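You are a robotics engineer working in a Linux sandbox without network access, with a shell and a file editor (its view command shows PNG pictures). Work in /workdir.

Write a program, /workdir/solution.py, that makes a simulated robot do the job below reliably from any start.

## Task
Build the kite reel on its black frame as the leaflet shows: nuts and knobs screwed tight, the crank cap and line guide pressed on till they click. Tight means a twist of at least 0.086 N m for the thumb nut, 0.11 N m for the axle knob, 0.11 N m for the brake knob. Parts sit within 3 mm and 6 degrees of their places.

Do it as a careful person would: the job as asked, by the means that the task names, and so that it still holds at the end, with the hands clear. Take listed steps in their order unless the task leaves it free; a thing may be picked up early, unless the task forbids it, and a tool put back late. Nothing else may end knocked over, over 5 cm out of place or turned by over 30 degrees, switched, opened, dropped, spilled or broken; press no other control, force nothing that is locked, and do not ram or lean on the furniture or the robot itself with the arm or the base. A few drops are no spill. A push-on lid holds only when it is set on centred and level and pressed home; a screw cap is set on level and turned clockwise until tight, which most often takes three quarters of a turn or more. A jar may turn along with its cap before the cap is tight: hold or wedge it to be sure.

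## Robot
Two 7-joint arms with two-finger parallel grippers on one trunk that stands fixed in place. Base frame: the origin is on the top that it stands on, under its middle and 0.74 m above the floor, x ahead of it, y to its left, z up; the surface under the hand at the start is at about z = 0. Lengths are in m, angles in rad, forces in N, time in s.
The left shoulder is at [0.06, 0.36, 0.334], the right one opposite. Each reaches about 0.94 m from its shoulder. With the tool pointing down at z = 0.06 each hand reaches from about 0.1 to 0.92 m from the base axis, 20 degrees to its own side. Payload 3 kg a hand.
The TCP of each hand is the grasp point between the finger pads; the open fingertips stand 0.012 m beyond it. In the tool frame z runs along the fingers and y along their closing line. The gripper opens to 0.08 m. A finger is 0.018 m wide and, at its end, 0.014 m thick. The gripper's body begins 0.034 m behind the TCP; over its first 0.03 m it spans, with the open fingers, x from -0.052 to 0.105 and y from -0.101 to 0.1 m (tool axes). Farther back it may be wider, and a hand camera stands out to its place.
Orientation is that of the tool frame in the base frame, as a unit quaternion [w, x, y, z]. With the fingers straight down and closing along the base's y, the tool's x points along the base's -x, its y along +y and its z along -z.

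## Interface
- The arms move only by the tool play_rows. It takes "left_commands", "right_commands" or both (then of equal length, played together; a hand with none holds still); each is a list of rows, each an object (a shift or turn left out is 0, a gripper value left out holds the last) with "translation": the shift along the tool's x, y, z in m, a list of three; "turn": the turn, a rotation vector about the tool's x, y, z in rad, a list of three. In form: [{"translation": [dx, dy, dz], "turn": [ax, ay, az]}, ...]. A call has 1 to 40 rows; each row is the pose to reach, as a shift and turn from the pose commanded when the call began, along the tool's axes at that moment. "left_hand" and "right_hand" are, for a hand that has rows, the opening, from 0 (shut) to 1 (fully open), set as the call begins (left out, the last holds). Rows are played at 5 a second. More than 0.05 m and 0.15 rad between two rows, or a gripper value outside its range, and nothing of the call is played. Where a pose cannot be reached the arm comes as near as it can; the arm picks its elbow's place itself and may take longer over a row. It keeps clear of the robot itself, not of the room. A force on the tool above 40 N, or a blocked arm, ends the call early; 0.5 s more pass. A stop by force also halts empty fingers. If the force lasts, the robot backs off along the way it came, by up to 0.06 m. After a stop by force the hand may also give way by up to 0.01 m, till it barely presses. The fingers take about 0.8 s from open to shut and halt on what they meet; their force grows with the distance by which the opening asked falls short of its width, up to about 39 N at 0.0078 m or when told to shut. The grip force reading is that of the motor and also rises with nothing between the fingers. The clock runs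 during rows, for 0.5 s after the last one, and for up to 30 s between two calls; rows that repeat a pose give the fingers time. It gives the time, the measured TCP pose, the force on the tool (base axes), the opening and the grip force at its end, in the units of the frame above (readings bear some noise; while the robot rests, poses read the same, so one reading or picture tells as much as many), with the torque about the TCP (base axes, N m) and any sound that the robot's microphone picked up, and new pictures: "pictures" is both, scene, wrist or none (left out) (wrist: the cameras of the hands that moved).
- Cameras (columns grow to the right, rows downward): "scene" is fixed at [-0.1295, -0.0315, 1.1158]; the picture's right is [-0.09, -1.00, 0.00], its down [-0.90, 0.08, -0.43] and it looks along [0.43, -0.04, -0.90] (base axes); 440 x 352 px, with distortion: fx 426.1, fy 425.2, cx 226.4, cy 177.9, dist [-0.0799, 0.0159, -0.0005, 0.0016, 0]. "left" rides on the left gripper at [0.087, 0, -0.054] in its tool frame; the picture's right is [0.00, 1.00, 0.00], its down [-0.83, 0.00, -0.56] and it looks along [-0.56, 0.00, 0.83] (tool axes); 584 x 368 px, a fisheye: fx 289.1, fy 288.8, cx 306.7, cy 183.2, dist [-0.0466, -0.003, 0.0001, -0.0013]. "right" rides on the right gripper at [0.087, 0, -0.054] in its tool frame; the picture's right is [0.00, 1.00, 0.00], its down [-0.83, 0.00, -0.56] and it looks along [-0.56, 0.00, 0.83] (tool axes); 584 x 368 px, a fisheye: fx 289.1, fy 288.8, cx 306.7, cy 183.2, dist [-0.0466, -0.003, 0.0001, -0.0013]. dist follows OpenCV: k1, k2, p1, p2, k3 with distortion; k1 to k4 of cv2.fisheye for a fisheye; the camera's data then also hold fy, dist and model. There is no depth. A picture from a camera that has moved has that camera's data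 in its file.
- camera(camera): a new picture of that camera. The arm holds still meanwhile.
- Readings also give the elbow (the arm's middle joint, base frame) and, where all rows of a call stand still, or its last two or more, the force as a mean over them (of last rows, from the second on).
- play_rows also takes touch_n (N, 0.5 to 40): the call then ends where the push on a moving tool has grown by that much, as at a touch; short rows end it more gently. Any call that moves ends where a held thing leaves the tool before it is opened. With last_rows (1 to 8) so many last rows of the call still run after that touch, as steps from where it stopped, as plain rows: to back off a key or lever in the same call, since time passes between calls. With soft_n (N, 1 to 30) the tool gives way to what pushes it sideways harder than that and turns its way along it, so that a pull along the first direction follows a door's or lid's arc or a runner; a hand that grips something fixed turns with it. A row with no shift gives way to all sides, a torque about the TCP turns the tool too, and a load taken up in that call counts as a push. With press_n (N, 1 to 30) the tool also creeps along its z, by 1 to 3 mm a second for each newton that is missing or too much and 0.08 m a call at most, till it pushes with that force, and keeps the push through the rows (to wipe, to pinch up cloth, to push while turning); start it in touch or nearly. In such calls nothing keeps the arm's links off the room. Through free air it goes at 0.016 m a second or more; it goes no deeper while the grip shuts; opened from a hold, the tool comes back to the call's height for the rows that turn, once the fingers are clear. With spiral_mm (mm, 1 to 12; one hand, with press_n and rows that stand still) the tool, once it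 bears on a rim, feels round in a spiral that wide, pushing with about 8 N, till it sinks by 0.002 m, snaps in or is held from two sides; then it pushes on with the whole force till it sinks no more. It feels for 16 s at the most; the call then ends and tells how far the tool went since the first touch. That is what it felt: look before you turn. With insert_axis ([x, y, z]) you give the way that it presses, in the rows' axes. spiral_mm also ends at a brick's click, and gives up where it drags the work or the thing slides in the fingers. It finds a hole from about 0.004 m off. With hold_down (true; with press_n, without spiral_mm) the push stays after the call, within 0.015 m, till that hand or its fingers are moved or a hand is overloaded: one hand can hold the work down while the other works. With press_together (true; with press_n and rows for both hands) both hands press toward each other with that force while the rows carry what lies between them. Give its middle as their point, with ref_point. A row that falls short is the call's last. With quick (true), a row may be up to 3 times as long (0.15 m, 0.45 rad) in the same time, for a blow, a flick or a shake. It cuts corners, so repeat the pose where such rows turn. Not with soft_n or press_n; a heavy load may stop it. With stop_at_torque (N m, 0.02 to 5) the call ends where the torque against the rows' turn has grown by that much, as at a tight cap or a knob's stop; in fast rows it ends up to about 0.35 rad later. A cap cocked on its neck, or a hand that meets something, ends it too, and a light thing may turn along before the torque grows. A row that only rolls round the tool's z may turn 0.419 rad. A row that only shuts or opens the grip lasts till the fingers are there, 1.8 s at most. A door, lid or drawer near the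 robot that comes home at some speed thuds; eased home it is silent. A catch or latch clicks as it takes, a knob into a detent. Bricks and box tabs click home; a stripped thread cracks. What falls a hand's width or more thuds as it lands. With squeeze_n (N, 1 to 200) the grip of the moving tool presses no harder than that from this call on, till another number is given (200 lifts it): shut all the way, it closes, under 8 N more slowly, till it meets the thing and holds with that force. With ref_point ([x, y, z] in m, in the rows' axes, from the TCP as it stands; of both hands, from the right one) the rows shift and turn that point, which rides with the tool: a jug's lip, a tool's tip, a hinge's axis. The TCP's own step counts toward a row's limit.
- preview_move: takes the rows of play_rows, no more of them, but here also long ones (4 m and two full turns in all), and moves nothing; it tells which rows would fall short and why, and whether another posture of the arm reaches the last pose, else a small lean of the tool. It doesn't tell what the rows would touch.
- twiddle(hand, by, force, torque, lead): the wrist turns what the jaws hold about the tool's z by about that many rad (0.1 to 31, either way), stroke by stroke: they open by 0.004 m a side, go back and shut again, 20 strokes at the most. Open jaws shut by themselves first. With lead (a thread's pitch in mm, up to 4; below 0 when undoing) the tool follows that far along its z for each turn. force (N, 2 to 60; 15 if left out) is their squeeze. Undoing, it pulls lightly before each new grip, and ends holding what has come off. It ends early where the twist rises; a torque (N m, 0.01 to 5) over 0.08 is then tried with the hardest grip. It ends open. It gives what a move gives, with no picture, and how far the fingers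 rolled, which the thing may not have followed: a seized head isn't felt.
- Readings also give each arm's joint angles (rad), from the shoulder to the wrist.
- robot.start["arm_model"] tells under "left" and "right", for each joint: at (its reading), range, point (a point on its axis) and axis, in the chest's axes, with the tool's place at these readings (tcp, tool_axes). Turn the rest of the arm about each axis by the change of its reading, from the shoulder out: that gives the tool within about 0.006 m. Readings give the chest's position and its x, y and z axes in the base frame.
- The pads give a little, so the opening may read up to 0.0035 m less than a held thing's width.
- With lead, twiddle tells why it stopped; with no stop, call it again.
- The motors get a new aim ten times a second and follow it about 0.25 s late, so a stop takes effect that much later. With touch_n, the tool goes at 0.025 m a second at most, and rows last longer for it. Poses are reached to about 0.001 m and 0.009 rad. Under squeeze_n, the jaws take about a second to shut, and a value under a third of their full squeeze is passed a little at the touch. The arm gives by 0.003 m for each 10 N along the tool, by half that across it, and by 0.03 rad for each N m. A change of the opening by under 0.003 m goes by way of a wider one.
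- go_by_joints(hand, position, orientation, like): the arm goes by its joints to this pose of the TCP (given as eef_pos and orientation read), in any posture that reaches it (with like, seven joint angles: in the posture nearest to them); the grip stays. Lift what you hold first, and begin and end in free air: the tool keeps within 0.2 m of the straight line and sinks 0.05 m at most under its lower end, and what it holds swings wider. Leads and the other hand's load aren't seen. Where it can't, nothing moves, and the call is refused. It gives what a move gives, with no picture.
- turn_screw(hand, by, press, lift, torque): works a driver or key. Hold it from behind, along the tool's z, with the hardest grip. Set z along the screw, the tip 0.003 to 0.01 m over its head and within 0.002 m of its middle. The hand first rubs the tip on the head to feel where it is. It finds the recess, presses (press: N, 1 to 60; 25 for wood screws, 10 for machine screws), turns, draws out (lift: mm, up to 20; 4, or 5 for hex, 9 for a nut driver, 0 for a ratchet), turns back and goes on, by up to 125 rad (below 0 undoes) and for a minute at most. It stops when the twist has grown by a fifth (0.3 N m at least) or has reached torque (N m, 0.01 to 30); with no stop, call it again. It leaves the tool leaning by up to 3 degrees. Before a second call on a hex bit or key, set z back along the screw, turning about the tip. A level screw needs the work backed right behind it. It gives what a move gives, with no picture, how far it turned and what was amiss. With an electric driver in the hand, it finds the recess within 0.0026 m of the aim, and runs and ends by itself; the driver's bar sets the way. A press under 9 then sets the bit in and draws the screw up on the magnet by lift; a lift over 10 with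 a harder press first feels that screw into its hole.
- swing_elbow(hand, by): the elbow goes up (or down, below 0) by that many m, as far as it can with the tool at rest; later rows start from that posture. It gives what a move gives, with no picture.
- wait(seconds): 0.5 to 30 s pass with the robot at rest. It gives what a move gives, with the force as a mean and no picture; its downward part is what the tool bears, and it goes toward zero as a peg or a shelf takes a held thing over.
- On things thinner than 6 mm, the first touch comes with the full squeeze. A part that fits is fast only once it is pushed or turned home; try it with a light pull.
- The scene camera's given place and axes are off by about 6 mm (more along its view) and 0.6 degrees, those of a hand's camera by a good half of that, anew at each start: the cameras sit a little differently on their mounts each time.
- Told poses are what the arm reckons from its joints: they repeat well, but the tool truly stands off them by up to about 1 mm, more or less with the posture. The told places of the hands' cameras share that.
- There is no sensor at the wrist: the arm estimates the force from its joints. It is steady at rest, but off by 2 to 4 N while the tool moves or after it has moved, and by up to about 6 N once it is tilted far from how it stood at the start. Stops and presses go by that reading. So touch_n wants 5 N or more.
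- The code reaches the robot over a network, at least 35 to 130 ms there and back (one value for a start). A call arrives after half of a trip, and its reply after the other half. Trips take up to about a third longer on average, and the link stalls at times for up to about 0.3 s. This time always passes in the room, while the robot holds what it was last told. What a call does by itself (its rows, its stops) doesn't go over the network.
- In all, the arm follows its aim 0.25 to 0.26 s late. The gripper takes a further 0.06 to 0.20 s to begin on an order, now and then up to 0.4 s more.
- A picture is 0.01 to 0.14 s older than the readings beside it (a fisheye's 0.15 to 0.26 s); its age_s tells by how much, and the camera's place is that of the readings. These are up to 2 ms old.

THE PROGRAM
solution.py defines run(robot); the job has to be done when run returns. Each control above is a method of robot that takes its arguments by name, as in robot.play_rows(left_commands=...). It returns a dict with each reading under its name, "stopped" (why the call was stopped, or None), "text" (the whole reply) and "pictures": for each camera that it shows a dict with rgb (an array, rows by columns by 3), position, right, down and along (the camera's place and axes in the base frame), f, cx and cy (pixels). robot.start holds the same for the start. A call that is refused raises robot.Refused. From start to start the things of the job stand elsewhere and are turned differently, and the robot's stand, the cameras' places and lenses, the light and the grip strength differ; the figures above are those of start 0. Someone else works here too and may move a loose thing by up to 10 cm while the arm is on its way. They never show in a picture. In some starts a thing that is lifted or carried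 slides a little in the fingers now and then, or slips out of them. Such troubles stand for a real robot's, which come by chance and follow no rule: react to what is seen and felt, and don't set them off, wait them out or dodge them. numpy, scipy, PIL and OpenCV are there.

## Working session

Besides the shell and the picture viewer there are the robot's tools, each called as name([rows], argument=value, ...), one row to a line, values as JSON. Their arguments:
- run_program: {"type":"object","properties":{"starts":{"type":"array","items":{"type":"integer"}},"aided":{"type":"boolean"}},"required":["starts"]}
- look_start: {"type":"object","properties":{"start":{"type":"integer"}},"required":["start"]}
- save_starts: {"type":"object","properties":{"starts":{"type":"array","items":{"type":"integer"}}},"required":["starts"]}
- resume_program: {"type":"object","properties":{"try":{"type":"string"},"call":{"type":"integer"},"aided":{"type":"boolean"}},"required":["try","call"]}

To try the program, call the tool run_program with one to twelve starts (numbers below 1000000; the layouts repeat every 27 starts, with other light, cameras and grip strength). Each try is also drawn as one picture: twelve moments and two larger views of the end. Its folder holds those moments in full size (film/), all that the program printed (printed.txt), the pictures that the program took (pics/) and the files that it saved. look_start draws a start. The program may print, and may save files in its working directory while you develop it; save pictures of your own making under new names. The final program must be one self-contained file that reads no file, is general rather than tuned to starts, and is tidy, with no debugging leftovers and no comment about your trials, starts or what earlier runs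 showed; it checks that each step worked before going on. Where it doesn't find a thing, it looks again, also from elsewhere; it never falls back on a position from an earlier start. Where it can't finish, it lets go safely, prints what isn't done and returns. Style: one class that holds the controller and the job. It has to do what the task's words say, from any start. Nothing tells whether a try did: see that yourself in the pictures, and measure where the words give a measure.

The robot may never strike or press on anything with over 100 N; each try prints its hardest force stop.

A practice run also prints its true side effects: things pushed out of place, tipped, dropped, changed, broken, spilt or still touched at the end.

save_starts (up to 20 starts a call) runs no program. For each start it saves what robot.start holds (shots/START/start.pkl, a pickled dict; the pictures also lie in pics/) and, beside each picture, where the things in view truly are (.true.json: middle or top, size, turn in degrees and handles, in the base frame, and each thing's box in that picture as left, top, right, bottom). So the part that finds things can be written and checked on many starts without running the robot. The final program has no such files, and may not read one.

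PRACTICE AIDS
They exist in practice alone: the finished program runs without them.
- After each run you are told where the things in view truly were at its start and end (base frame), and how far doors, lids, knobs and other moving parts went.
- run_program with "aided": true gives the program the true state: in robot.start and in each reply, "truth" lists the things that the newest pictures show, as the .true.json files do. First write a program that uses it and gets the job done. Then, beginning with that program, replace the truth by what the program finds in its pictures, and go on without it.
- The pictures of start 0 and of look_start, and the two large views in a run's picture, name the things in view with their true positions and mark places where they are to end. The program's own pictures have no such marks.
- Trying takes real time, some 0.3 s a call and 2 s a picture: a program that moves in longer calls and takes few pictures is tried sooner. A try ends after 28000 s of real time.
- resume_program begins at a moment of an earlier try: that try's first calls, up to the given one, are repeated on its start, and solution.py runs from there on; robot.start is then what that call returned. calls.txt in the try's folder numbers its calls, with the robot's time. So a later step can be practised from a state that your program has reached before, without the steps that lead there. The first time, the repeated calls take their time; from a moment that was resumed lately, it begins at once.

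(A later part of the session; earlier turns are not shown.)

```bash
cd /workdir; ls; wc -l src/*; ls runs | tail -8
```

```text
dev
pics
runs
shots
solution.py
src
start0
tools
view
   19 src/a_head.py
   33 src/b_shapes.py
   64 src/c_job.py
   32 src/c_robot.py
  189 src/d_geom.py
   73 src/e_kin.py
   20 src/k_class.py
  210 src/m_motion.py
  149 src/v_vision.py
  227 src/w_find.py
  142 src/x_plan.py
  395 src/x_skills.py
  266 src/z_job.py
 1819 total
030_start1
030_start14
030_start15
030_start24
031_start108
031_start118
031_start126
031_start128
```

```bash
cd /workdir; cat src/a_head* src/c_job* src/k_class* src/m_motion*
```

```text
"""Builds the kite reel on its frame with two arms, guided by the two hand cameras.

The hands survey the table, calibrate their cameras on the frame and then fit the parts in the
leaflet's order. Every part is found again just before it is gripped, measured in the fingers,
and checked by touch and by sight once it is in place. Lengths are in m and angles in rad.
"""
from itertools import permutations, product
from types import SimpleNamespace

import cv2
import numpy as np
from scipy import ndimage
from scipy.spatial import cKDTree
from scipy.spatial.transform import Rotation

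SIDE = {"left": 1.0, "right": -1.0}
OTHER = {"left": "right", "right": "left"}
UP = np.array([0.0, 0.0, 1.0])


INSPECTION_HEIGHT, TRAVEL_HEIGHT, SURVEY_HEIGHT = 0.135, 0.17, 0.33
STATIONS = ((0.3, 0.65), (0.42, 0.45), (0.38, 0.2), (0.28, 0.05), (0.3, -0.2))
SURVEY = ((0.36, 0.58, 0), (0.33, 0.08, 0), (0.24, 0.14, np.pi), (0.36, 0.1, np.pi), (0.46, 0.36, np.pi),
          (0.33, 0.64, np.pi))

# Colours are (log red/green, log blue/green), counted from the table's wood.
WOOD_TONE = np.array([0.3, -0.47, 4.8], np.float32)
WOOD, GREY, RED, YELLOW, ORANGE, TEAL, BLUE, GREEN, BROWN = range(9)
PALETTE = np.array([(0, 0), (-0.22, 0.38), (0.8, 0.31), (-0.04, -0.8), (0.44, -0.43), (-0.9, 0.3),
                    (-0.75, 0.9), (-0.7, -0.38)], np.float32)
COLOURS = {"spacer": GREY, "studded flange": BLUE, "bearing": GREY, "spool": GREY, "crank flange": RED,
           "thumb nut": YELLOW, "axle knob": GREY, "crank grip": GREY, "crank cap": GREEN,
           "brake knob": ORANGE, "line guide": TEAL}
BLACK_KINDS = ("axle knob", "crank grip")
LOOK_ALIKE = (BLACK_KINDS, ("spacer", "bearing"))
CELL = 0.004
TABLE_GRID = np.stack(np.meshgrid(np.arange(-0.1, 0.9, CELL), np.arange(-1, 1, CELL), 0.0,
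                                  indexing="ij"), -1)[:, :, 0]
FRAME_KINDS = ("jig", "bar", "axle", "brake post", "socket")
SYMMETRY = {"studded flange": 2 * np.pi / 3, "crank flange": 2 * np.pi, "line guide": np.pi}
RADIUS = {kind: solids[:, 2].max() for kind, solids in SHAPES.items()}
HEIGHT = {kind: solids[:, 5].max() for kind, solids in SHAPES.items()}

# A grip is the part's width there and the fingertips' height over its foot.
GRIPS = {"spacer": (0.022, 0.002), "studded flange": (0.034, 0.013), "bearing": (0.022, 0.003),
         "spool": (0.015, 0.015), "crank flange": (0.034, 0.006), "thumb nut": (0.019, 0.006),
         "axle knob": (0.03, 0.007), "crank grip": (0.02, 0.018), "crank cap": (0.016, 0.003),
         "brake knob": (0.026, 0.007), "line guide": (0.022, 0.013)}
SPOOL_WALL = 0.0502
LARGE = ("studded flange", "spool", "crank flange")
BLIND_HOLED = ("thumb nut", "axle knob", "crank cap", "brake knob")
LYING = {"brake knob": [(2.0, 0.0)], "line guide": [(np.pi / 2, 0.0), (0.0, np.pi / 2)]}
YAWS = np.arange(-12, 12) * np.pi / 12
LEANS = (0.0, -0.2, 0.2, -0.35, 0.35, 0.42, -0.5, -0.6, -0.7, -0.8, -0.9, -1.0)
RIGHTING_LEANS = (0.42, -0.9)
PRESSED = ("crank cap", "line guide")

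# A post is its place beside the axle, whether it turns with the reel, and its shape.
POSTS = {"axle": ((0.0, 0.0), False, SHAPES["axle"]),
         "brake post": ((0.0, -0.0861), False, moved(SHAPES["brake post"], y=0.0861)),
         "socket": ((0.0, 0.0921), False, moved(SHAPES["socket"], y=-0.0921)),
         "studs": ((0.0, 0.0), True, np.vstack([SHAPES["axle"], moved(SHAPES["studded flange"][3:], z=0.03)])),
         "pin": ((CRANK_RADIUS, 0.0), True, np.array([[0, 0, 0.0034, 0, 0.064, 0.106]])),
         **{f"stud {k + 1}": (np.array(stud) / 1000, True, np.array([[0, 0, 0.0025, 0, 0.064, 0.0732]]))
            for k, stud in enumerate(STUDS)}}

# The leaflet's steps: the part, its post, and the height of its foot when it is let go and when home.
STEPS = [SimpleNamespace(kind=kind, post=post, let_go=let_go, seat=seat) for kind, post, let_go, seat in (
    ("spacer", "axle", 0.045, 0.02), ("studded flange", "axle", 0.032, 0.03),
    ("bearing", "axle", 0.049, 0.046), ("spool", "studs", 0.034, 0.034),
    ("crank flange", "studs", 0.06, 0.06), ("bearing", "axle", 0.073, 0.07),
    ("thumb nut", "stud 1", 0.069, 0.064), ("thumb nut", "stud 2", 0.069, 0.064),
    ("thumb nut", "stud 3", 0.069, 0.064), ("axle knob", "axle", 0.0845, 0.078),
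    ("crank grip", "pin", 0.064, 0.064), ("crank cap", "pin", 0.1005, 0.099),
    ("brake knob", "brake post", 0.0725, 0.066), ("line guide", "socket", 0.025, 0.022))]

# A screw has a pitch, a twist to reach, the squeeze that can give it, and the angle of one stroke.
SCREWS = {"thumb nut": (0.0008, 0.086, 20.0, 1.5), "axle knob": (0.001, 0.11, 24.0, 3.6),
          "brake knob": (0.001, 0.11, 28.0, 3.6)}
THREAD_TURN = 12 * np.pi

# The reel is built with its crank over the frame's bar, so that pressing the cap on cannot tip it.
BUILDING_YAW, FINAL_YAW = 1.75, np.pi


CAMERA_AXES = rot(1, CAMERA_PITCH) @ rot(2, np.pi / 2)
TOPS = {kind: top_points(solids, 0.008 if kind == "leaflet" else 0.004)
        for kind, solids in SHAPES.items()}


class ReelBuilder:
    """The robot's controller and the job of building the reel."""

    def __init__(self, robot):
        self.robot, self.reading = robot, robot.start
        self.limits = np.array(robot.start["arm_model"]["left"]["range"])
        self.aim = {hand: (self.tcp(hand), self.tool(hand)) for hand in SIDE}
        self.mount = {hand: np.zeros(6) for hand in SIDE}
        self.held, self.resting = {hand: None for hand in SIDE}, set()
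        self.fixtures, self.parts = [thing("unseen", np.zeros(6), "fixed")], []
        self.edge_distance = self.frame = self.reel_yaw = None
        self.tried, self.dropped, self.surveys, self.clicked = [], set(), 0, False

    # ---------------------------------------------------------------- readings and plain moves

    def call(self, control, **arguments):
        self.reading = getattr(self.robot, control)(**arguments)
        self.clicked |= "snap" in self.reading["text"] or "click" in self.reading["text"]
        return self.reading

    def tcp(self, hand):
        return np.array(self.reading[hand + "_eef_pos"])

    def tool(self, hand):
        return Rotation.from_quat(np.roll(self.reading[hand + "_orientation"], -1)).as_matrix()

    def joints(self, hand):
        return np.array(self.reading[hand + "_joint angles"])

    def width(self, hand):
        return self.reading[hand + "_grip_width"]

    def after_move(self, hand, position=None, axes=None):
        """Notes the commanded pose, from which rows count, and makes sure that no load was lost."""
        if position is None or np.linalg.norm(position - self.tcp(hand)) > 0.015:
            position, axes = self.tcp(hand), self.tool(hand)
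        self.aim[hand], held = (position, axes), self.held[hand]
        if held and self.width(hand) < held.width - 0.003:
            self.held[hand] = None
            self.forget(held.part)
            self.dropped.add(held.part.kind)
            raise RuntimeError(f"the {held.part.kind} slipped out of the fingers")

    def move(self, hand, position, axes=None, step=0.04, rest=0, **options):
        """Moves the tool along a straight line; tells whether it went the whole way."""
        start, frame = self.aim[hand]
        axes = frame if axes is None else axes
        shift, turn = (position - start) @ frame, Rotation.from_matrix(frame.T @ axes).as_rotvec()
        count = min(40 - rest, 1 + int(max(np.linalg.norm(shift) / step, np.linalg.norm(turn) / 0.1)))
        rows = [{"translation": (shift * share).tolist(), "turn": (turn * share).tolist()}
                for share in np.minimum(np.arange(1, count + rest + 1) / count, 1)]
        reply = self.call("play_rows", **{hand + "_commands": rows}, **options)
        short = "out of reach" in reply["text"]
        self.after_move(hand, None if reply["stopped"] or short or "press_n" in options else position, axes)
        return not (reply["stopped"] or short and np.linalg.norm(position - self.tcp(hand)) > 0.003)

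    def shift(self, hand, by, **options):
        return self.move(hand, self.aim[hand][0] + by, **options)

    def set_opening(self, hand, opening):
        share = float(np.clip(opening / FULL_OPENING, 0, 1))
        self.shift(hand, np.zeros(3), rest=2, **{hand + "_hand": share})

    def shut(self, hand, squeeze):
        self.shift(hand, np.zeros(3), rest=5, squeeze_n=squeeze, **{hand + "_hand": 0.0})

    def settle(self, hand, position, axes):
        """Nudges the tool until the measured pose is this one; joint friction leaves it short."""
        for _ in range(7):
            miss = position - self.tcp(hand)
            turn = Rotation.from_matrix(axes @ self.tool(hand).T).as_rotvec()
            if np.abs(miss / [1, 1, 2.5]).max() < 0.00026 and np.abs(turn).max() < 0.007:
                return
            self.move(hand, self.aim[hand][0] + 0.6 * miss,
                      Rotation.from_rotvec(0.5 * turn).as_matrix() @ self.aim[hand][1])

    # ---------------------------------------------------------------- planning the way

    def obstacles(self, things=None, without=None):
        """Points on top of these things, or of everything that stands on the table."""
        return np.vstack([np.array([[9.0, 9.0, -1.0]])] + [
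            item.pose[:3] + TOPS[item.kind] @ pose_axes(item.pose).T
            for item in things or self.fixtures + self.parts if item is not without and item.state != "held"])

    @staticmethod
    def hand_gap(position, axes, opening, points):
        """The least distance between the points and the gripper on its way down to this pose."""
        points = points[(np.abs(points[:, :2] - position[:2]) < 0.17).all(1)]
        if axes[2, 2] > -0.999:
            points = np.vstack([points - depth * UP for depth in (0, 0.01, 0.02, 0.035, 0.05, 0.07, 0.1)])
        local = (points - position) @ axes
        local = local[(np.abs(local[:, :2]) < 0.13).all(1) & (local[:, 2] < 0.04)][:, None]
        x, y, a, b, _, front = hand_solids(opening).T
        outside = np.stack([np.abs(local[..., 0] - x) - a, np.abs(local[..., 1] - y) - b,
                            local[..., 2] - front], -1)
        gaps = np.linalg.norm(np.maximum(outside, 0), axis=-1) + np.minimum(outside.max(-1), 0)
        return gaps.min(initial=0.025)

    @staticmethod
    def robot_gap(hand, joints, other_joints):
        """The arm's least distance from the trunk, the other arm and itself."""
        balls = arm_balls(hand, joints)[..., :FINGERS, :]
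        centres = np.vstack([TRUNK[:, :3], arm_balls(OTHER[hand], other_joints)])
        radii, sizes = RADII[:FINGERS], np.r_[TRUNK[:, 3], RADII + ARM_MARGIN]
        return np.min([
            ball_gap(balls[..., FOREARM:, :], radii[FOREARM:], centres, sizes),
            ball_gap(balls[..., WRIST:, :], radii[WRIST:], balls[..., :FOREARM, :], radii[:FOREARM]),
            ball_gap(balls[..., GRIPPER:, :], radii[GRIPPER:], balls[..., FOREARM:WRIST - 1, :],
                     radii[FOREARM:WRIST - 1])], axis=0)

    def posture(self, hand, position, axes, room, roll_room=0.15):
        """The plainest posture above this pose from which the tool can come straight down to it.

        Returns the joint angles and their cost, or None if no posture is clear all the way.
        """
        rolls = np.arange(*self.limits[6], 0.05)
        joints = np.array([postures(hand, np.r_[position[:2], z], axes, rolls)
                           for z in np.linspace(max(position[2], TRAVEL_HEIGHT), position[2], 4)])
        margins = np.minimum(joints - self.limits[:, 0], self.limits[:, 1] - joints)
        margins = np.nan_to_num(margins - np.r_[JOINT_MARGINS, roll_room], nan=-1.0)
        either_shoulder = margins.reshape(4, -1, 2, 7).max(2).min(0).repeat(2, 0)
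        margins = np.minimum(margins[0], either_shoulder)
        usable = (margins > 0).all(1) & (np.ptp(joints[..., 4], axis=0) < 1.5)
        if not usable.any():
            return None
        costs = (np.abs(joints[0][:, [2, 4]]).sum(1) + 4 * np.maximum(0.2 - margins, 0).sum(1))[usable]
        order = np.argsort(costs)
        order = np.r_[order[:8], order[8::4]]
        joints, costs = joints[:, usable][:, order], costs[order]
        table_gaps = room.query(arm_balls(hand, joints[-1])[:, :GRIPPER])[0] - RADII[:GRIPPER]
        robot_gaps = self.robot_gap(hand, joints, rest_posture(OTHER[hand], position))
        gaps = np.minimum(robot_gaps.min(0), table_gaps.min(1) - 0.01)
        costs = np.where(gaps > 0.003, costs + 30 * np.maximum(0.03 - gaps, 0), np.inf)
        return (joints[0, costs.argmin()], costs.min()) if np.isfinite(costs.min()) else None

    def way_gap(self, hand, start, end, room):
        """The least clearance of the arm and its load on a straight way in joint space."""
        joints = np.linspace(start, end, 2 + int(np.abs(end - start).max() / 0.07))
        balls = arm_balls(hand, joints)
        gaps = [self.robot_gap(hand, joints, self.joints(OTHER[hand])).min(),
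                (room.query(balls)[0] - RADII).min(), (balls[..., 2] - RADII).min() - 0.06]
        if held := self.held[hand]:
            place, axes = joint_frames(hand, joints)[6]
            rims = edges_of(SHAPES[held.part.kind], UP)[0][::12] @ held.axes.T + held.offset
            rims = place[:, None] + rims @ axes.swapaxes(-1, -2)
            gaps += [room.query(rims)[0].min(),
                     ball_gap(rims, np.zeros(rims.shape[1]), TRUNK[:, :3], TRUNK[:, 3]).min()]
        return min(gaps)

    def clear_way(self, hand, start, goal):
        """The stops of a short and roomy way between two postures, or else of the least narrow one."""
        room = cKDTree(self.obstacles())
        wanted = min(0.025, *(self.way_gap(hand, end, end, room) - 0.004 for end in (start, goal)))

        def candidates():
            yield np.array([start, goal])
            stations = [found[0] for (x, y), z in product(STATIONS, (0.2, 0.34))
                        if (found := self.posture(hand, np.array([x, y * SIDE[hand], z]),
                                                  tool_axes(0.0), room))]
            detours = [np.array([start, *stops, goal]) for count in (1, 2)
                       for stops in permutations(stations, count)]
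            detours.sort(key=lambda way: np.linalg.norm(np.diff(way[:, :6], axis=0), axis=1).sum())
            yield from detours[:60]

        narrow = []
        for way in candidates():
            way[:, 6] = np.linspace(start[6], goal[6], len(way))
            gap = min(self.way_gap(hand, a, b, room) for a, b in zip(way, way[1:]))
            if gap >= wanted:
                return way
            if gap >= wanted - 0.017:
                narrow.append((gap - 0.003 * len(way), way))
        return max(narrow, key=lambda entry: entry[0], default=(0, None))[1]

    def go_to_joints(self, hand, goal):
        """Goes to a posture on a checked way, in stages short enough for the arm to keep to it."""
        way = self.clear_way(hand, self.joints(hand), goal)
        return way is not None and all(
            self.go_stage(hand, joints) for a, b in zip(way, way[1:])
            for joints in np.linspace(a, b, 2 + int(np.abs(b - a)[:6].max() / 1.2))[1:])

    def go_stage(self, hand, goal):
        """Goes by the joints; where that is refused, the tool is led along the same way by rows."""
        place, axes = joint_frames(hand, goal)[6]
        try:
            reply = self.call("go_by_joints", hand=hand, position=place.tolist(), like=goal.tolist(),
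                              orientation=np.roll(Rotation.from_matrix(axes).as_quat(), 1).tolist())
        except self.robot.Refused:
            return all(self.move(hand, *joint_frames(hand, joints)[6])
                       for joints in np.linspace(self.joints(hand), goal, 6)[1:])
        self.after_move(hand, None if reply["stopped"] else place, axes)
        return not reply["stopped"]

    def rise(self, hand, height):
        if self.aim[hand][0][2] < height - 0.002:
            self.shift(hand, UP * (height - self.aim[hand][0][2]))

    def park(self, hand, rest=PARKED):
        """Takes the arm to its rest at the side, trying again from higher up if it must."""
        if np.abs(self.joints(hand) - rest).max() < 0.2:
            return
        if rest_posture(hand, self.tcp(OTHER[hand])) is not PARKED and hand in self.resting:
            self.park(OTHER[hand])
        for height in (TRAVEL_HEIGHT, 0.26, SURVEY_HEIGHT):
            self.rise(hand, height)
            if self.go_to_joints(hand, rest):
                self.resting.add(hand)
                return
        raise RuntimeError(f"the {hand} arm finds no way to its rest")

    def travel(self, hand, position, axes, above=0.0, roll_room=0.15, limit=np.inf):
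        """Takes the tool over the things on the table and down to this pose, or to above it."""
        found = self.posture(hand, position, axes, cKDTree(self.obstacles()), roll_room)
        if not found or found[1] > limit:
            return False
        rest = rest_posture(OTHER[hand], position)
        if rest is not PARKED or OTHER[hand] not in self.resting:
            self.park(OTHER[hand], rest)
        self.rise(hand, TRAVEL_HEIGHT)
        self.resting.discard(hand)
        return (self.go_to_joints(hand, found[0])
                and (position[2] >= TRAVEL_HEIGHT or self.move(hand, position + above * UP, axes)))
```

```bash
cd /workdir; cat src/v_vision* src/w_find*
```

```text
    # ---------------------------------------------------------------- cameras

    def make_view(self, hand, picture):
        """Bundles a hand camera's picture with its lens, its told place and the tool's pose."""
        axes = np.array([picture["right"], picture["down"], picture["along"]], float).T
        axes = Rotation.from_matrix(axes).as_matrix()
        image = cv2.GaussianBlur(picture["rgb"].astype(np.float32), (0, 0), 0.6)
        colours, lightness = name_colours(image)
        return SimpleNamespace(
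            hand=hand, axes=axes, place=np.array(picture["position"], float),
            focus=np.array([picture["f"], picture["fy"]]),
            middle=np.array([picture["cx"], picture["cy"]]), dist=np.array(picture["dist"]),
            image=image, colours=colours, lightness=lightness, tcp=self.tcp(hand),
            tool=axes @ CAMERA_AXES.T, opening=self.width(hand), held=self.held[hand],
            time=self.reading["time"])

    def look(self, hand):
        self.call("wait", seconds=0.5)
        return self.make_view(hand, self.robot.camera(camera=hand)["pictures"][hand])

    def eye(self, view):
        """The camera's true place and axes: the told ones, corrected by the calibration."""
        mount = self.mount[view.hand]
        return (view.place + view.axes @ mount[:3],
                view.axes @ Rotation.from_rotvec(mount[3:]).as_matrix())

    def project(self, view, points):
        place, axes = self.eye(view)
        local = (points - place) @ axes
        across = np.hypot(local[..., 0], local[..., 1]) + 1e-12
        angle = np.arctan2(across, local[..., 2])
        bent = angle * np.polyval(np.r_[view.dist[::-1], 1.0], np.minimum(angle, 1.4) ** 2)
        return local[..., :2] * (bent / across)[..., None] * view.focus + view.middle

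    def on_plane(self, view, pixels, height):
        """Where the rays of these pixels meet the level plane at that height."""
        flat = (np.asarray(pixels, float) - view.middle) / view.focus
        bent = np.linalg.norm(flat, axis=-1) + 1e-12
        angle = bent
        for _ in range(8):
            angle = bent / np.polyval(np.r_[view.dist[::-1], 1.0], angle ** 2)
        place, axes = self.eye(view)
        rays = np.concatenate([flat * (np.sin(angle) / bent)[..., None],
                               np.cos(angle)[..., None]], -1) @ axes.T
        return place + rays * ((height - place[2]) / np.minimum(rays[..., 2], -1e-3))[..., None]

    def in_sight(self, view, points, past_load=True):
        """Which points lie in the picture, hidden neither by the hand nor by what it holds."""
        pixels = self.project(view, points)
        rows, columns = view.image.shape[:2]
        seen = ((pixels > 3) & (pixels < [columns - 4, rows - 4])).all(-1)
        seen &= np.linalg.norm((pixels - view.middle) / view.focus, axis=-1) < LENS_CIRCLE
        place = self.eye(view)[0]
        gripper = hand_solids(view.opening)[:-1] + [0, 0, 0.001, 0.001, 0, 0.001]
        seen &= ~hidden((points - view.tcp) @ view.tool, (place - view.tcp) @ view.tool, gripper)
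        if view.held and past_load:
            origin, axes = view.tcp + view.tool @ view.held.offset, view.tool @ view.held.axes
            seen &= ~hidden((points - origin) @ axes, (place - origin) @ axes,
                            grown(SHAPES[view.held.part.kind], 0.002))
        return seen

    # ---------------------------------------------------------------- fitting shapes to edges

    def outline(self, view, solids, pose, cover=(), past_load=True):
        """The points and tangents of the solids' edges that this view can see."""
        axes = pose_axes(pose)
        place = (self.eye(view)[0] - pose[:3]) @ axes
        points, tangents = edges_of(solids, place)
        seen = ~hidden(points, place, np.vstack([solids, *cover]))
        seen &= self.in_sight(view, pose[:3] + points @ axes.T, past_load)
        return points[seen], tangents[seen]

    def profiles(self, view, points, tangents, poses, steps):
        """Edge strength across each outline point, at these steps in pixels, for each pose."""
        axes = np.swapaxes(pose_axes(poses), -1, -2)
        world = poses[..., None, :3] + points @ axes
        pixels = self.project(view, world)
        along = self.project(view, world + 1e-4 * tangents @ axes) - pixels
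        normals = along[..., ::-1] * [1, -1] / (np.linalg.norm(along, axis=-1)[..., None] + 1e-12)
        spots = (pixels[..., None, :] + normals[..., None, :] * steps[:, None]).astype(np.float32)
        spots = spots.reshape((len(poses), -1, 2) if poses.ndim > 1 else (-1, len(steps), 2))
        colours = cv2.remap(view.image, spots, None, cv2.INTER_CUBIC, None, cv2.BORDER_REPLICATE)
        colours = colours.reshape(pixels.shape[:-1] + (len(steps), 3))
        change = (colours[..., 2:, :] - colours[..., :-2, :]) / (steps[2] - steps[0])
        grey = change.mean(-1)
        strength = np.sqrt(grey ** 2 + 2 * ((change - grey[..., None]) ** 2).sum(-1))
        return pixels, normals, strength / (colours.mean((-1, -2))[..., None] + 40)

    def best_pose(self, view, solids, poses, cover=(), past_load=True):
        """Of several poses, the one whose outline lies best on the picture's edges."""
        middle = poses[len(poses) // 2]
        points, tangents = self.outline(view, solids, middle, cover, past_load)
        if len(points) < 8:
            return middle, 0.0
        thin = slice(None, None, 1 + len(points) // 250)
        strength = self.profiles(view, points[thin], tangents[thin], poses,
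                                 np.array([-1.0, 0.0, 1.0]))[2][..., 0]
        scores = (strength / (strength + 0.06)).mean(-1)
        return poses[scores.argmax()], scores.max()

    def match(self, view, solids, pose, reach, cover=(), past_load=True):
        """Pairs each outline point with the strongest edge within reach pixels of it."""
        points, tangents = self.outline(view, solids, pose, cover, past_load)
        if len(points) < 4:
            return None
        steps = np.arange(-reach - 1, reach + 1.01, 0.5)
        pixels, normals, strength = self.profiles(view, points, tangents, pose, steps)
        before, here, after = strength[:, :-2], strength[:, 1:-1], strength[:, 2:]
        steps = steps[2:-2]
        peaks = here * (here >= before) * (here > after)
        rows = np.arange(len(points))
        best = rows, (peaks * np.exp(-0.5 * (steps / reach) ** 2)).argmax(1)
        curve = np.minimum(before[best] - 2 * here[best] + after[best], -1e-9)
        shift = steps[best[1]] + 0.25 * np.clip((before[best] - after[best]) / curve, -1, 1)
        return SimpleNamespace(view=view, points=points, normals=normals,
                               pixels=pixels + normals * shift[:, None],
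                               weights=peaks[best] ** 2 / (peaks[best] ** 2 + 0.04 ** 2))

    def solve(self, matches, pose, prior, spread, scale):
        """Robust least squares for a pose; also gives the share of the outline that lies on an edge."""
        pose, spread, free = pose.copy(), np.asarray(spread, float), np.flatnonzero(spread)
        strengths = np.concatenate([m.weights for m in matches])

        def misses(guess):
            axes = pose_axes(guess)
            return np.concatenate([((self.project(m.view, guess[:3] + m.points @ axes.T) - m.pixels)
                                    * m.normals).sum(1) for m in matches])

        miss = misses(pose)
        slopes = np.array([(misses(pose + 1e-5 * np.eye(6)[k]) - miss) / 1e-5 for k in free]).T
        for softness in (3.0, 1.5, 1.0, 1.0):
            weights = strengths / (1 + (miss / (scale * softness)) ** 2) ** 2
            stiffness = slopes.T @ (slopes * weights[:, None]) + np.diag(spread[free] ** -2.0)
            pull = slopes.T @ (weights * miss) + (pose - prior)[free] / spread[free] ** 2
            pose[free] -= np.linalg.solve(stiffness, pull)
            miss = misses(pose)
        return pose, float(np.mean(strengths * (np.abs(miss) < 0.9)))

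    def fit(self, views, solids, pose, spread, cover=(), reach=3.0, past_load=True):
        """Refines the pose of the solids on the edges in these views; also gives the fit's worth."""
        prior, worth = pose.copy(), 0.0
        for reach, scale in ((reach, reach / 2), (2.0, 0.9), (1.5, 0.6)):
            matches = [m for view in views
                       if (m := self.match(view, solids, pose, reach, cover, past_load))]
            if not matches:
                return prior, 0.0
            pose, worth = self.solve(matches, pose, prior, spread, scale)
        return pose, worth


    # ---------------------------------------------------------------- finding things

    def map_table(self, views):
        """Finds the table's top and the fixtures on it from the colours seen at each spot."""
        votes = np.full(TABLE_GRID.shape[:2] + (4,), 1e-9)
        for view in views:
            seen = self.in_sight(view, TABLE_GRID)
            at = tuple(self.project(view, TABLE_GRID[seen]).round().astype(int).T[::-1])
            colours, dark = view.colours[at], view.lightness[at] < -0.4
            votes[seen] += (np.c_[(colours == WOOD) & ~dark, colours == BROWN,
                                  dark & np.isin(colours, (GREY, BROWN)), np.ones(len(dark))]
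                            / np.linalg.norm(TABLE_GRID[seen] - view.place, axis=1)[:, None] ** 4)
        wood, brown, dark = np.moveaxis(votes[..., :3] / votes[..., 3:], -1, 0)
        patches = ndimage.label(ndimage.binary_opening(wood > 0.75, np.ones((5, 5))))[0]
        ours = patches == np.bincount(patches[patches > 0]).argmax()
        top = np.zeros(ours.shape, np.uint8)
        cv2.fillConvexPoly(top, cv2.convexHull(np.argwhere(ours)[:, ::-1].astype(np.int32)), 1)
        self.edge_distance = ndimage.distance_transform_edt(np.pad(top, 1))[1:-1, 1:-1] * CELL
        half_turn = np.radians(np.arange(-90, 90, 1.5))
        jig, worth = self.locate(dark * top, 0.0317, 0.1718, half_turn)
        if worth < 0.4:
            raise RuntimeError("the frame is not in sight")
        ends = [make_pose(jig[:3] + 0.0472 * heading(yaw + np.pi / 2), yaw)
                for yaw in (jig[3], wrap(jig[3] + np.pi))]
        near = sorted(views, key=lambda view: np.linalg.norm(view.place - jig[:3]))[:3]
        upper = np.vstack([SHAPES[kind] for kind in FRAME_KINDS[1:]])
        frame = max(ends, key=lambda pose: sum(
            self.best_pose(view, upper, pose_grid(pose, 0.01, 0.001))[1] for view in near))
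        self.fixtures = [thing(kind, frame, "fixed") for kind in FRAME_KINDS]
        brown[np.abs((TABLE_GRID - jig[:3]) @ heading(jig[3])) < 0.045] = 0
        stand, worth = self.locate(brown * top, 0.019, 0.019, half_turn[30:90:5])
        if worth > 0.15:
            self.fixtures.append(thing("stand", stand, "fixed"))
        foot, worth = self.locate((1 - wood) * (self.edge_distance > 0.04), 0.02, 0.212,
                                  half_turn[40:80], open_back=True)
        if worth > 0.5:
            foot[:3] -= 0.02 * heading(foot[3])
            self.fixtures.append(thing("leaflet", foot, "fixed"))

    @staticmethod
    def locate(shares, a, b, yaws, open_back=False):
        """The pose of a rectangle with half sides a and b that is fullest, with least round it."""
        span = np.arange(-int((b + 0.03) / CELL), int((b + 0.03) / CELL) + 1) * CELL
        spots = np.stack(np.meshgrid(span, span, 0.0, indexing="ij"), -1)[:, :, 0]
        best = None, -1.0
        for yaw in yaws:
            x, y, _ = np.moveaxis(spots @ rot(2, yaw), -1, 0)
            outside = np.maximum(np.abs(x) - a, np.abs(y) - b)
            inner = np.clip(0.5 - outside / CELL, 0, 1)
            ring = (1 - inner) * (outside < 0.016) * ((x < a) | (not open_back))
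            scores = cv2.filter2D(shares, -1, inner / inner.sum() - ring / ring.sum(),
                                  borderType=cv2.BORDER_CONSTANT)
            if scores.max() > best[1]:
                best = make_pose(TABLE_GRID.reshape(-1, 3)[scores.argmax()], yaw), scores.max()
        return best

    def table_margin(self, position):
        """How far inside the table's edge this spot lies."""
        cell = ((position[..., :2] - TABLE_GRID[0, 0, :2]) / CELL).round().astype(int)
        cell = np.clip(cell, 0, np.array(TABLE_GRID.shape[:2]) - 1)
        return self.edge_distance[cell[..., 0], cell[..., 1]]

    def covers(self, view, points, item, margin=0.0):
        """Which points this thing hides from the camera."""
        axes = pose_axes(item.pose)
        return hidden((points - item.pose[:3]) @ axes, (self.eye(view)[0] - item.pose[:3]) @ axes,
                      grown(SHAPES[item.kind], margin))

    def open_floor(self, view, height=0.0):
        """Each pixel's spot at this height, and whether the hand and the reel leave it in sight."""
        rows, columns = view.colours.shape
        ground = self.on_plane(view, np.dstack(np.meshgrid(np.arange(columns), np.arange(rows))), height)
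        coarse = ground[1::3, 1::3]
        clear = self.in_sight(view, coarse)
        for item in self.fixtures + self.fitted():
            if item.kind != "leaflet":
                clear[clear] = ~self.covers(view, coarse[clear], item, 0.002)
        return ground, cv2.resize(clear.astype(np.uint8), (columns, rows), None, 0, 0, 0) > 0

    def patches(self, view, clear):
        """The patches of a part's colour that have wood round them, each with its box of pixels."""
        fringe = ndimage.binary_dilation(np.isin(view.colours, (RED, TEAL, BLUE, GREEN)), iterations=3)
        for colour in set(COLOURS.values()):
            mask = (view.colours == colour) & clear
            if colour == GREY:
                mask = (mask | (view.colours == BROWN) & clear) & ~fringe
            for box, blob in blobs_in(mask, 3):
                ring = ndimage.binary_dilation(blob, iterations=5) & clear[box]
                ring &= ~ndimage.binary_dilation(blob, iterations=2)
                wood = ring & (view.colours[box] == WOOD)
                rim = ndimage.binary_dilation(blob) & ~blob
                if (blob.sum() > 14 and mask[box][blob].mean() > 0.3 and clear[box][rim].mean() > 0.7
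                        and wood.sum() > max(0.65 * ring.sum(), 4 * blob.sum() ** 0.5)):
                    lightness = view.lightness[box]
                    yield colour, box, blob, np.median(lightness[blob]) - np.median(lightness[wood])

    def sightings(self, view, ground, clear):
        """The parts that rest on the table, as far as this view tells."""
        fixtures = cKDTree(self.obstacles(self.fixtures)[:, :2])
        for colour, box, blob, lightness in self.patches(view, clear):
            middle = ground[box][blob].mean(0)
            if not self.well_seen(view, middle):
                continue
            away = np.linalg.norm(middle - view.place)
            part = max((self.compare(view, kind, ground[box], blob, clear[box]) for kind in COLOURS
                        if COLOURS[kind] == colour
                        and (colour != GREY or (kind in BLACK_KINDS) == (lightness < -0.53))),
                       key=lambda guess: guess.worth)
            if part.kind in ("spacer", "bearing"):
                sealed, contrast = self.find_seal(view, make_pose(middle_of(part) * [1, 1, 0]))
                if contrast > 0.1:
                    part.kind, part.pose = "bearing", sealed
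                elif not toppled(part.pose):
                    part.kind = "bearing" if contrast > 0.045 or away > 0.3 and lightness < 0.15 else "spacer"
            if (part.worth > (0.68 if colour == GREY else 0.55) and self.table_margin(part.pose) > 0.01
                    and fixtures.query(part.pose[:2])[0] > RADIUS[part.kind] - 0.008):
                part.trust, part.view = (part.worth - 0.4) / away, view
                yield part

    @staticmethod
    def well_seen(view, spot):
        return np.linalg.norm(spot - view.place) < min(0.62, 2.1 * view.place[2])

    def update_parts(self, view):
        """Brings the list of loose parts up to date: some may be gone, others new or better seen."""
        ground, clear = self.open_floor(view)
        for part in self.loose():
            points = part.pose[:3] + top_points(SHAPES[part.kind][:1]) @ pose_axes(part.pose).T
            if self.well_seen(view, part.pose[:3]) and self.in_sight(view, points).all():
                at = tuple(self.project(view, points).round().astype(int).T[::-1])
                if (clear[at] & (view.colours[at] == WOOD)).mean() > 0.85:
                    self.forget(part)
        for seen in self.sightings(view, ground, clear):
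            rivals = [part for part in self.loose()
                      if distance(part.pose, seen.pose) < RADIUS[part.kind] + RADIUS[seen.kind] - 0.004]
            if all(seen.trust > part.trust * (0.3 if distance(part.pose, seen.pose) > 0.008
                                              and view.time > part.view.time + 60 else 0.8)
                   for part in rivals):
                self.find_yaw(view, seen)
                for part in rivals:
                    self.forget(part)
                self.parts.append(seen)

    def find_yaw(self, view, part):
        """Turns a flange or the line guide until its studs, pin or sides lie on the picture's edges."""
        if part.kind in SYMMETRY and not toppled(part.pose):
            solids = SHAPES[part.kind]
            cut = 3 * (part.kind != "line guide")
            poses = [make_pose(part.pose[:3], yaw) for yaw in np.arange(0, SYMMETRY[part.kind], 0.07)]
            part.pose = max((self.best_pose(view, solids[cut:], pose_grid(pose, 0.001, 0.001, 0.02, 0.02),
                                            [solids[:cut]]) for pose in poses), key=lambda found: found[1])[0]

    def loose(self, kind=None):
        return [part for part in self.parts if part.state == "loose" and kind in (None, part.kind)]

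    def fitted(self, kind=None):
        return [part for part in self.parts if part.state == "fitted" and kind in (None, part.kind)]

    def missing(self, kind):
        return sum(part.kind == kind for part in self.parts) < sum(step.kind == kind for step in STEPS)

    def forget(self, part):
        self.parts = [other for other in self.parts if other is not part]

    def find_seal(self, view, pose):
        """The nearby pose at which a bearing's seal would be darkest beside its rings, and by how much."""
        poses = pose_grid(pose, 0.004, 0.0005)
        circle = np.array([heading(angle) for angle in np.arange(0, 6.28, 0.4)])
        rings = np.array([0.0056, 0.0076, 0.0096])[:, None, None] * circle + 0.007 * UP
        pixels = self.project(view, poses[:, None, :3] + rings.reshape(-1, 3)).astype(np.float32)
        inner, seal, outer = np.split(cv2.remap(view.lightness, pixels, None, cv2.INTER_LINEAR), 3, 1)
        contrasts = np.percentile((inner + outer) / 2 - seal, 35, axis=1)
        return poses[contrasts.argmax()], contrasts.max()

    def attitudes(self, kind):
        """The yaws and tilts at which a part may rest; only a small one that was dropped may topple."""
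        angles = [(yaw, 0.0, 0.0) for yaw in np.arange(8 if kind == "line guide" else 1) * np.pi / 8]
        if kind in self.dropped and kind not in LARGE:
            angles += [(yaw, np.pi, 0.0) for yaw, _, _ in angles if kind in (*BLIND_HOLED, "line guide")]
            angles += [(yaw, *tilts) for yaw in YAWS for tilts in LYING.get(kind, [(np.pi / 2, 0.0)])]
        return angles

    def hole_score(self, views, kind, pose):
        """Above 0 where the views show a hole in the part's foot and none in its top, else below."""
        axes, score = pose_axes(pose), 0.0
        spots = np.array([radius * heading(angle) for radius in (0.001, 0.0055) for angle in YAWS[::3]])
        for view, (height, sense) in product(views, ((0.0, -1), (HEIGHT[kind], 1))):
            points = pose[:3] + (spots + height * UP) @ axes.T
            sight = self.eye(view)[0] - points[0]
            facing = sense * sight @ axes[:, 2] / np.linalg.norm(sight)
            if facing > 0.3 and self.in_sight(view, points).all():
                pixels = self.project(view, points[None]).astype(np.float32)
                hole, face = np.split(cv2.remap(view.lightness, pixels, None, cv2.INTER_LINEAR)[0], 2)
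                score -= sense * facing * np.clip(np.median(face) - np.median(hole) - 0.15, -0.15, 0.15)
        return score

    def resting_in(self, views, kinds, spot):
        """The kind and pose of the part that rests near this spot, and how well they fit the views."""
        fits = []
        for kind, angles in ((kind, angles) for kind in kinds for angles in self.attitudes(kind)):
            solids, rest = SHAPES[kind], resting_pose(kind, spot, angles)
            pose = self.best_pose(views[0], solids, pose_grid(rest, 0.005, 0.001))[0]
            pose = self.fit(views, solids, pose, [0.003, 0.003, 0.001, 0.2, 0, 0])[0]
            worth = np.mean([self.fit([view], solids, pose, [0.001, 0.001, 0, 0, 0, 0], reach=2.0)[1]
                             for view in views])
            holes = self.hole_score(views, kind, pose) if kind in BLIND_HOLED else 0.0
            fits.append((worth + 0.6 * holes, kind, np.r_[pose[:2], rest[2], pose[3:]], worth))
        return max(fits, key=lambda found: found[0])[1:]

    def compare(self, view, kind, ground, blob, clear):
        """Rests a part of this kind where the patch is, and rates how well their outlines agree."""
        thin = (slice(None, None, 1 + len(blob) // 70),) * 2
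        ground, blob, clear = ground[thin], blob[thin], clear[thin]
        place, middle = self.eye(view)[0], ground[blob].mean(0)
        best = thing(kind, None, "loose", worth=-1.0)
        for angles in self.attitudes(kind):
            share = SHAPES[kind][0, 5] / 2 / (place[2] - middle[2])
            part = thing(kind, resting_pose(kind, middle + share * (place - middle) * [1, 1, 0], angles), "loose")
            for step in range(4):
                shape = self.covers(view, ground, part)
                if step < 3 and (shape & clear).any():
                    part.pose[:3] += (1 - share) * (middle - ground[shape & clear].mean(0))
            part.worth = ((shape & blob).sum() / ((shape | blob) & clear).sum()
                          * min(1.0, 1.5 * (shape & clear).sum() / max(1, shape.sum())))
            best = max(best, part, key=lambda guess: guess.worth)
        return best
```

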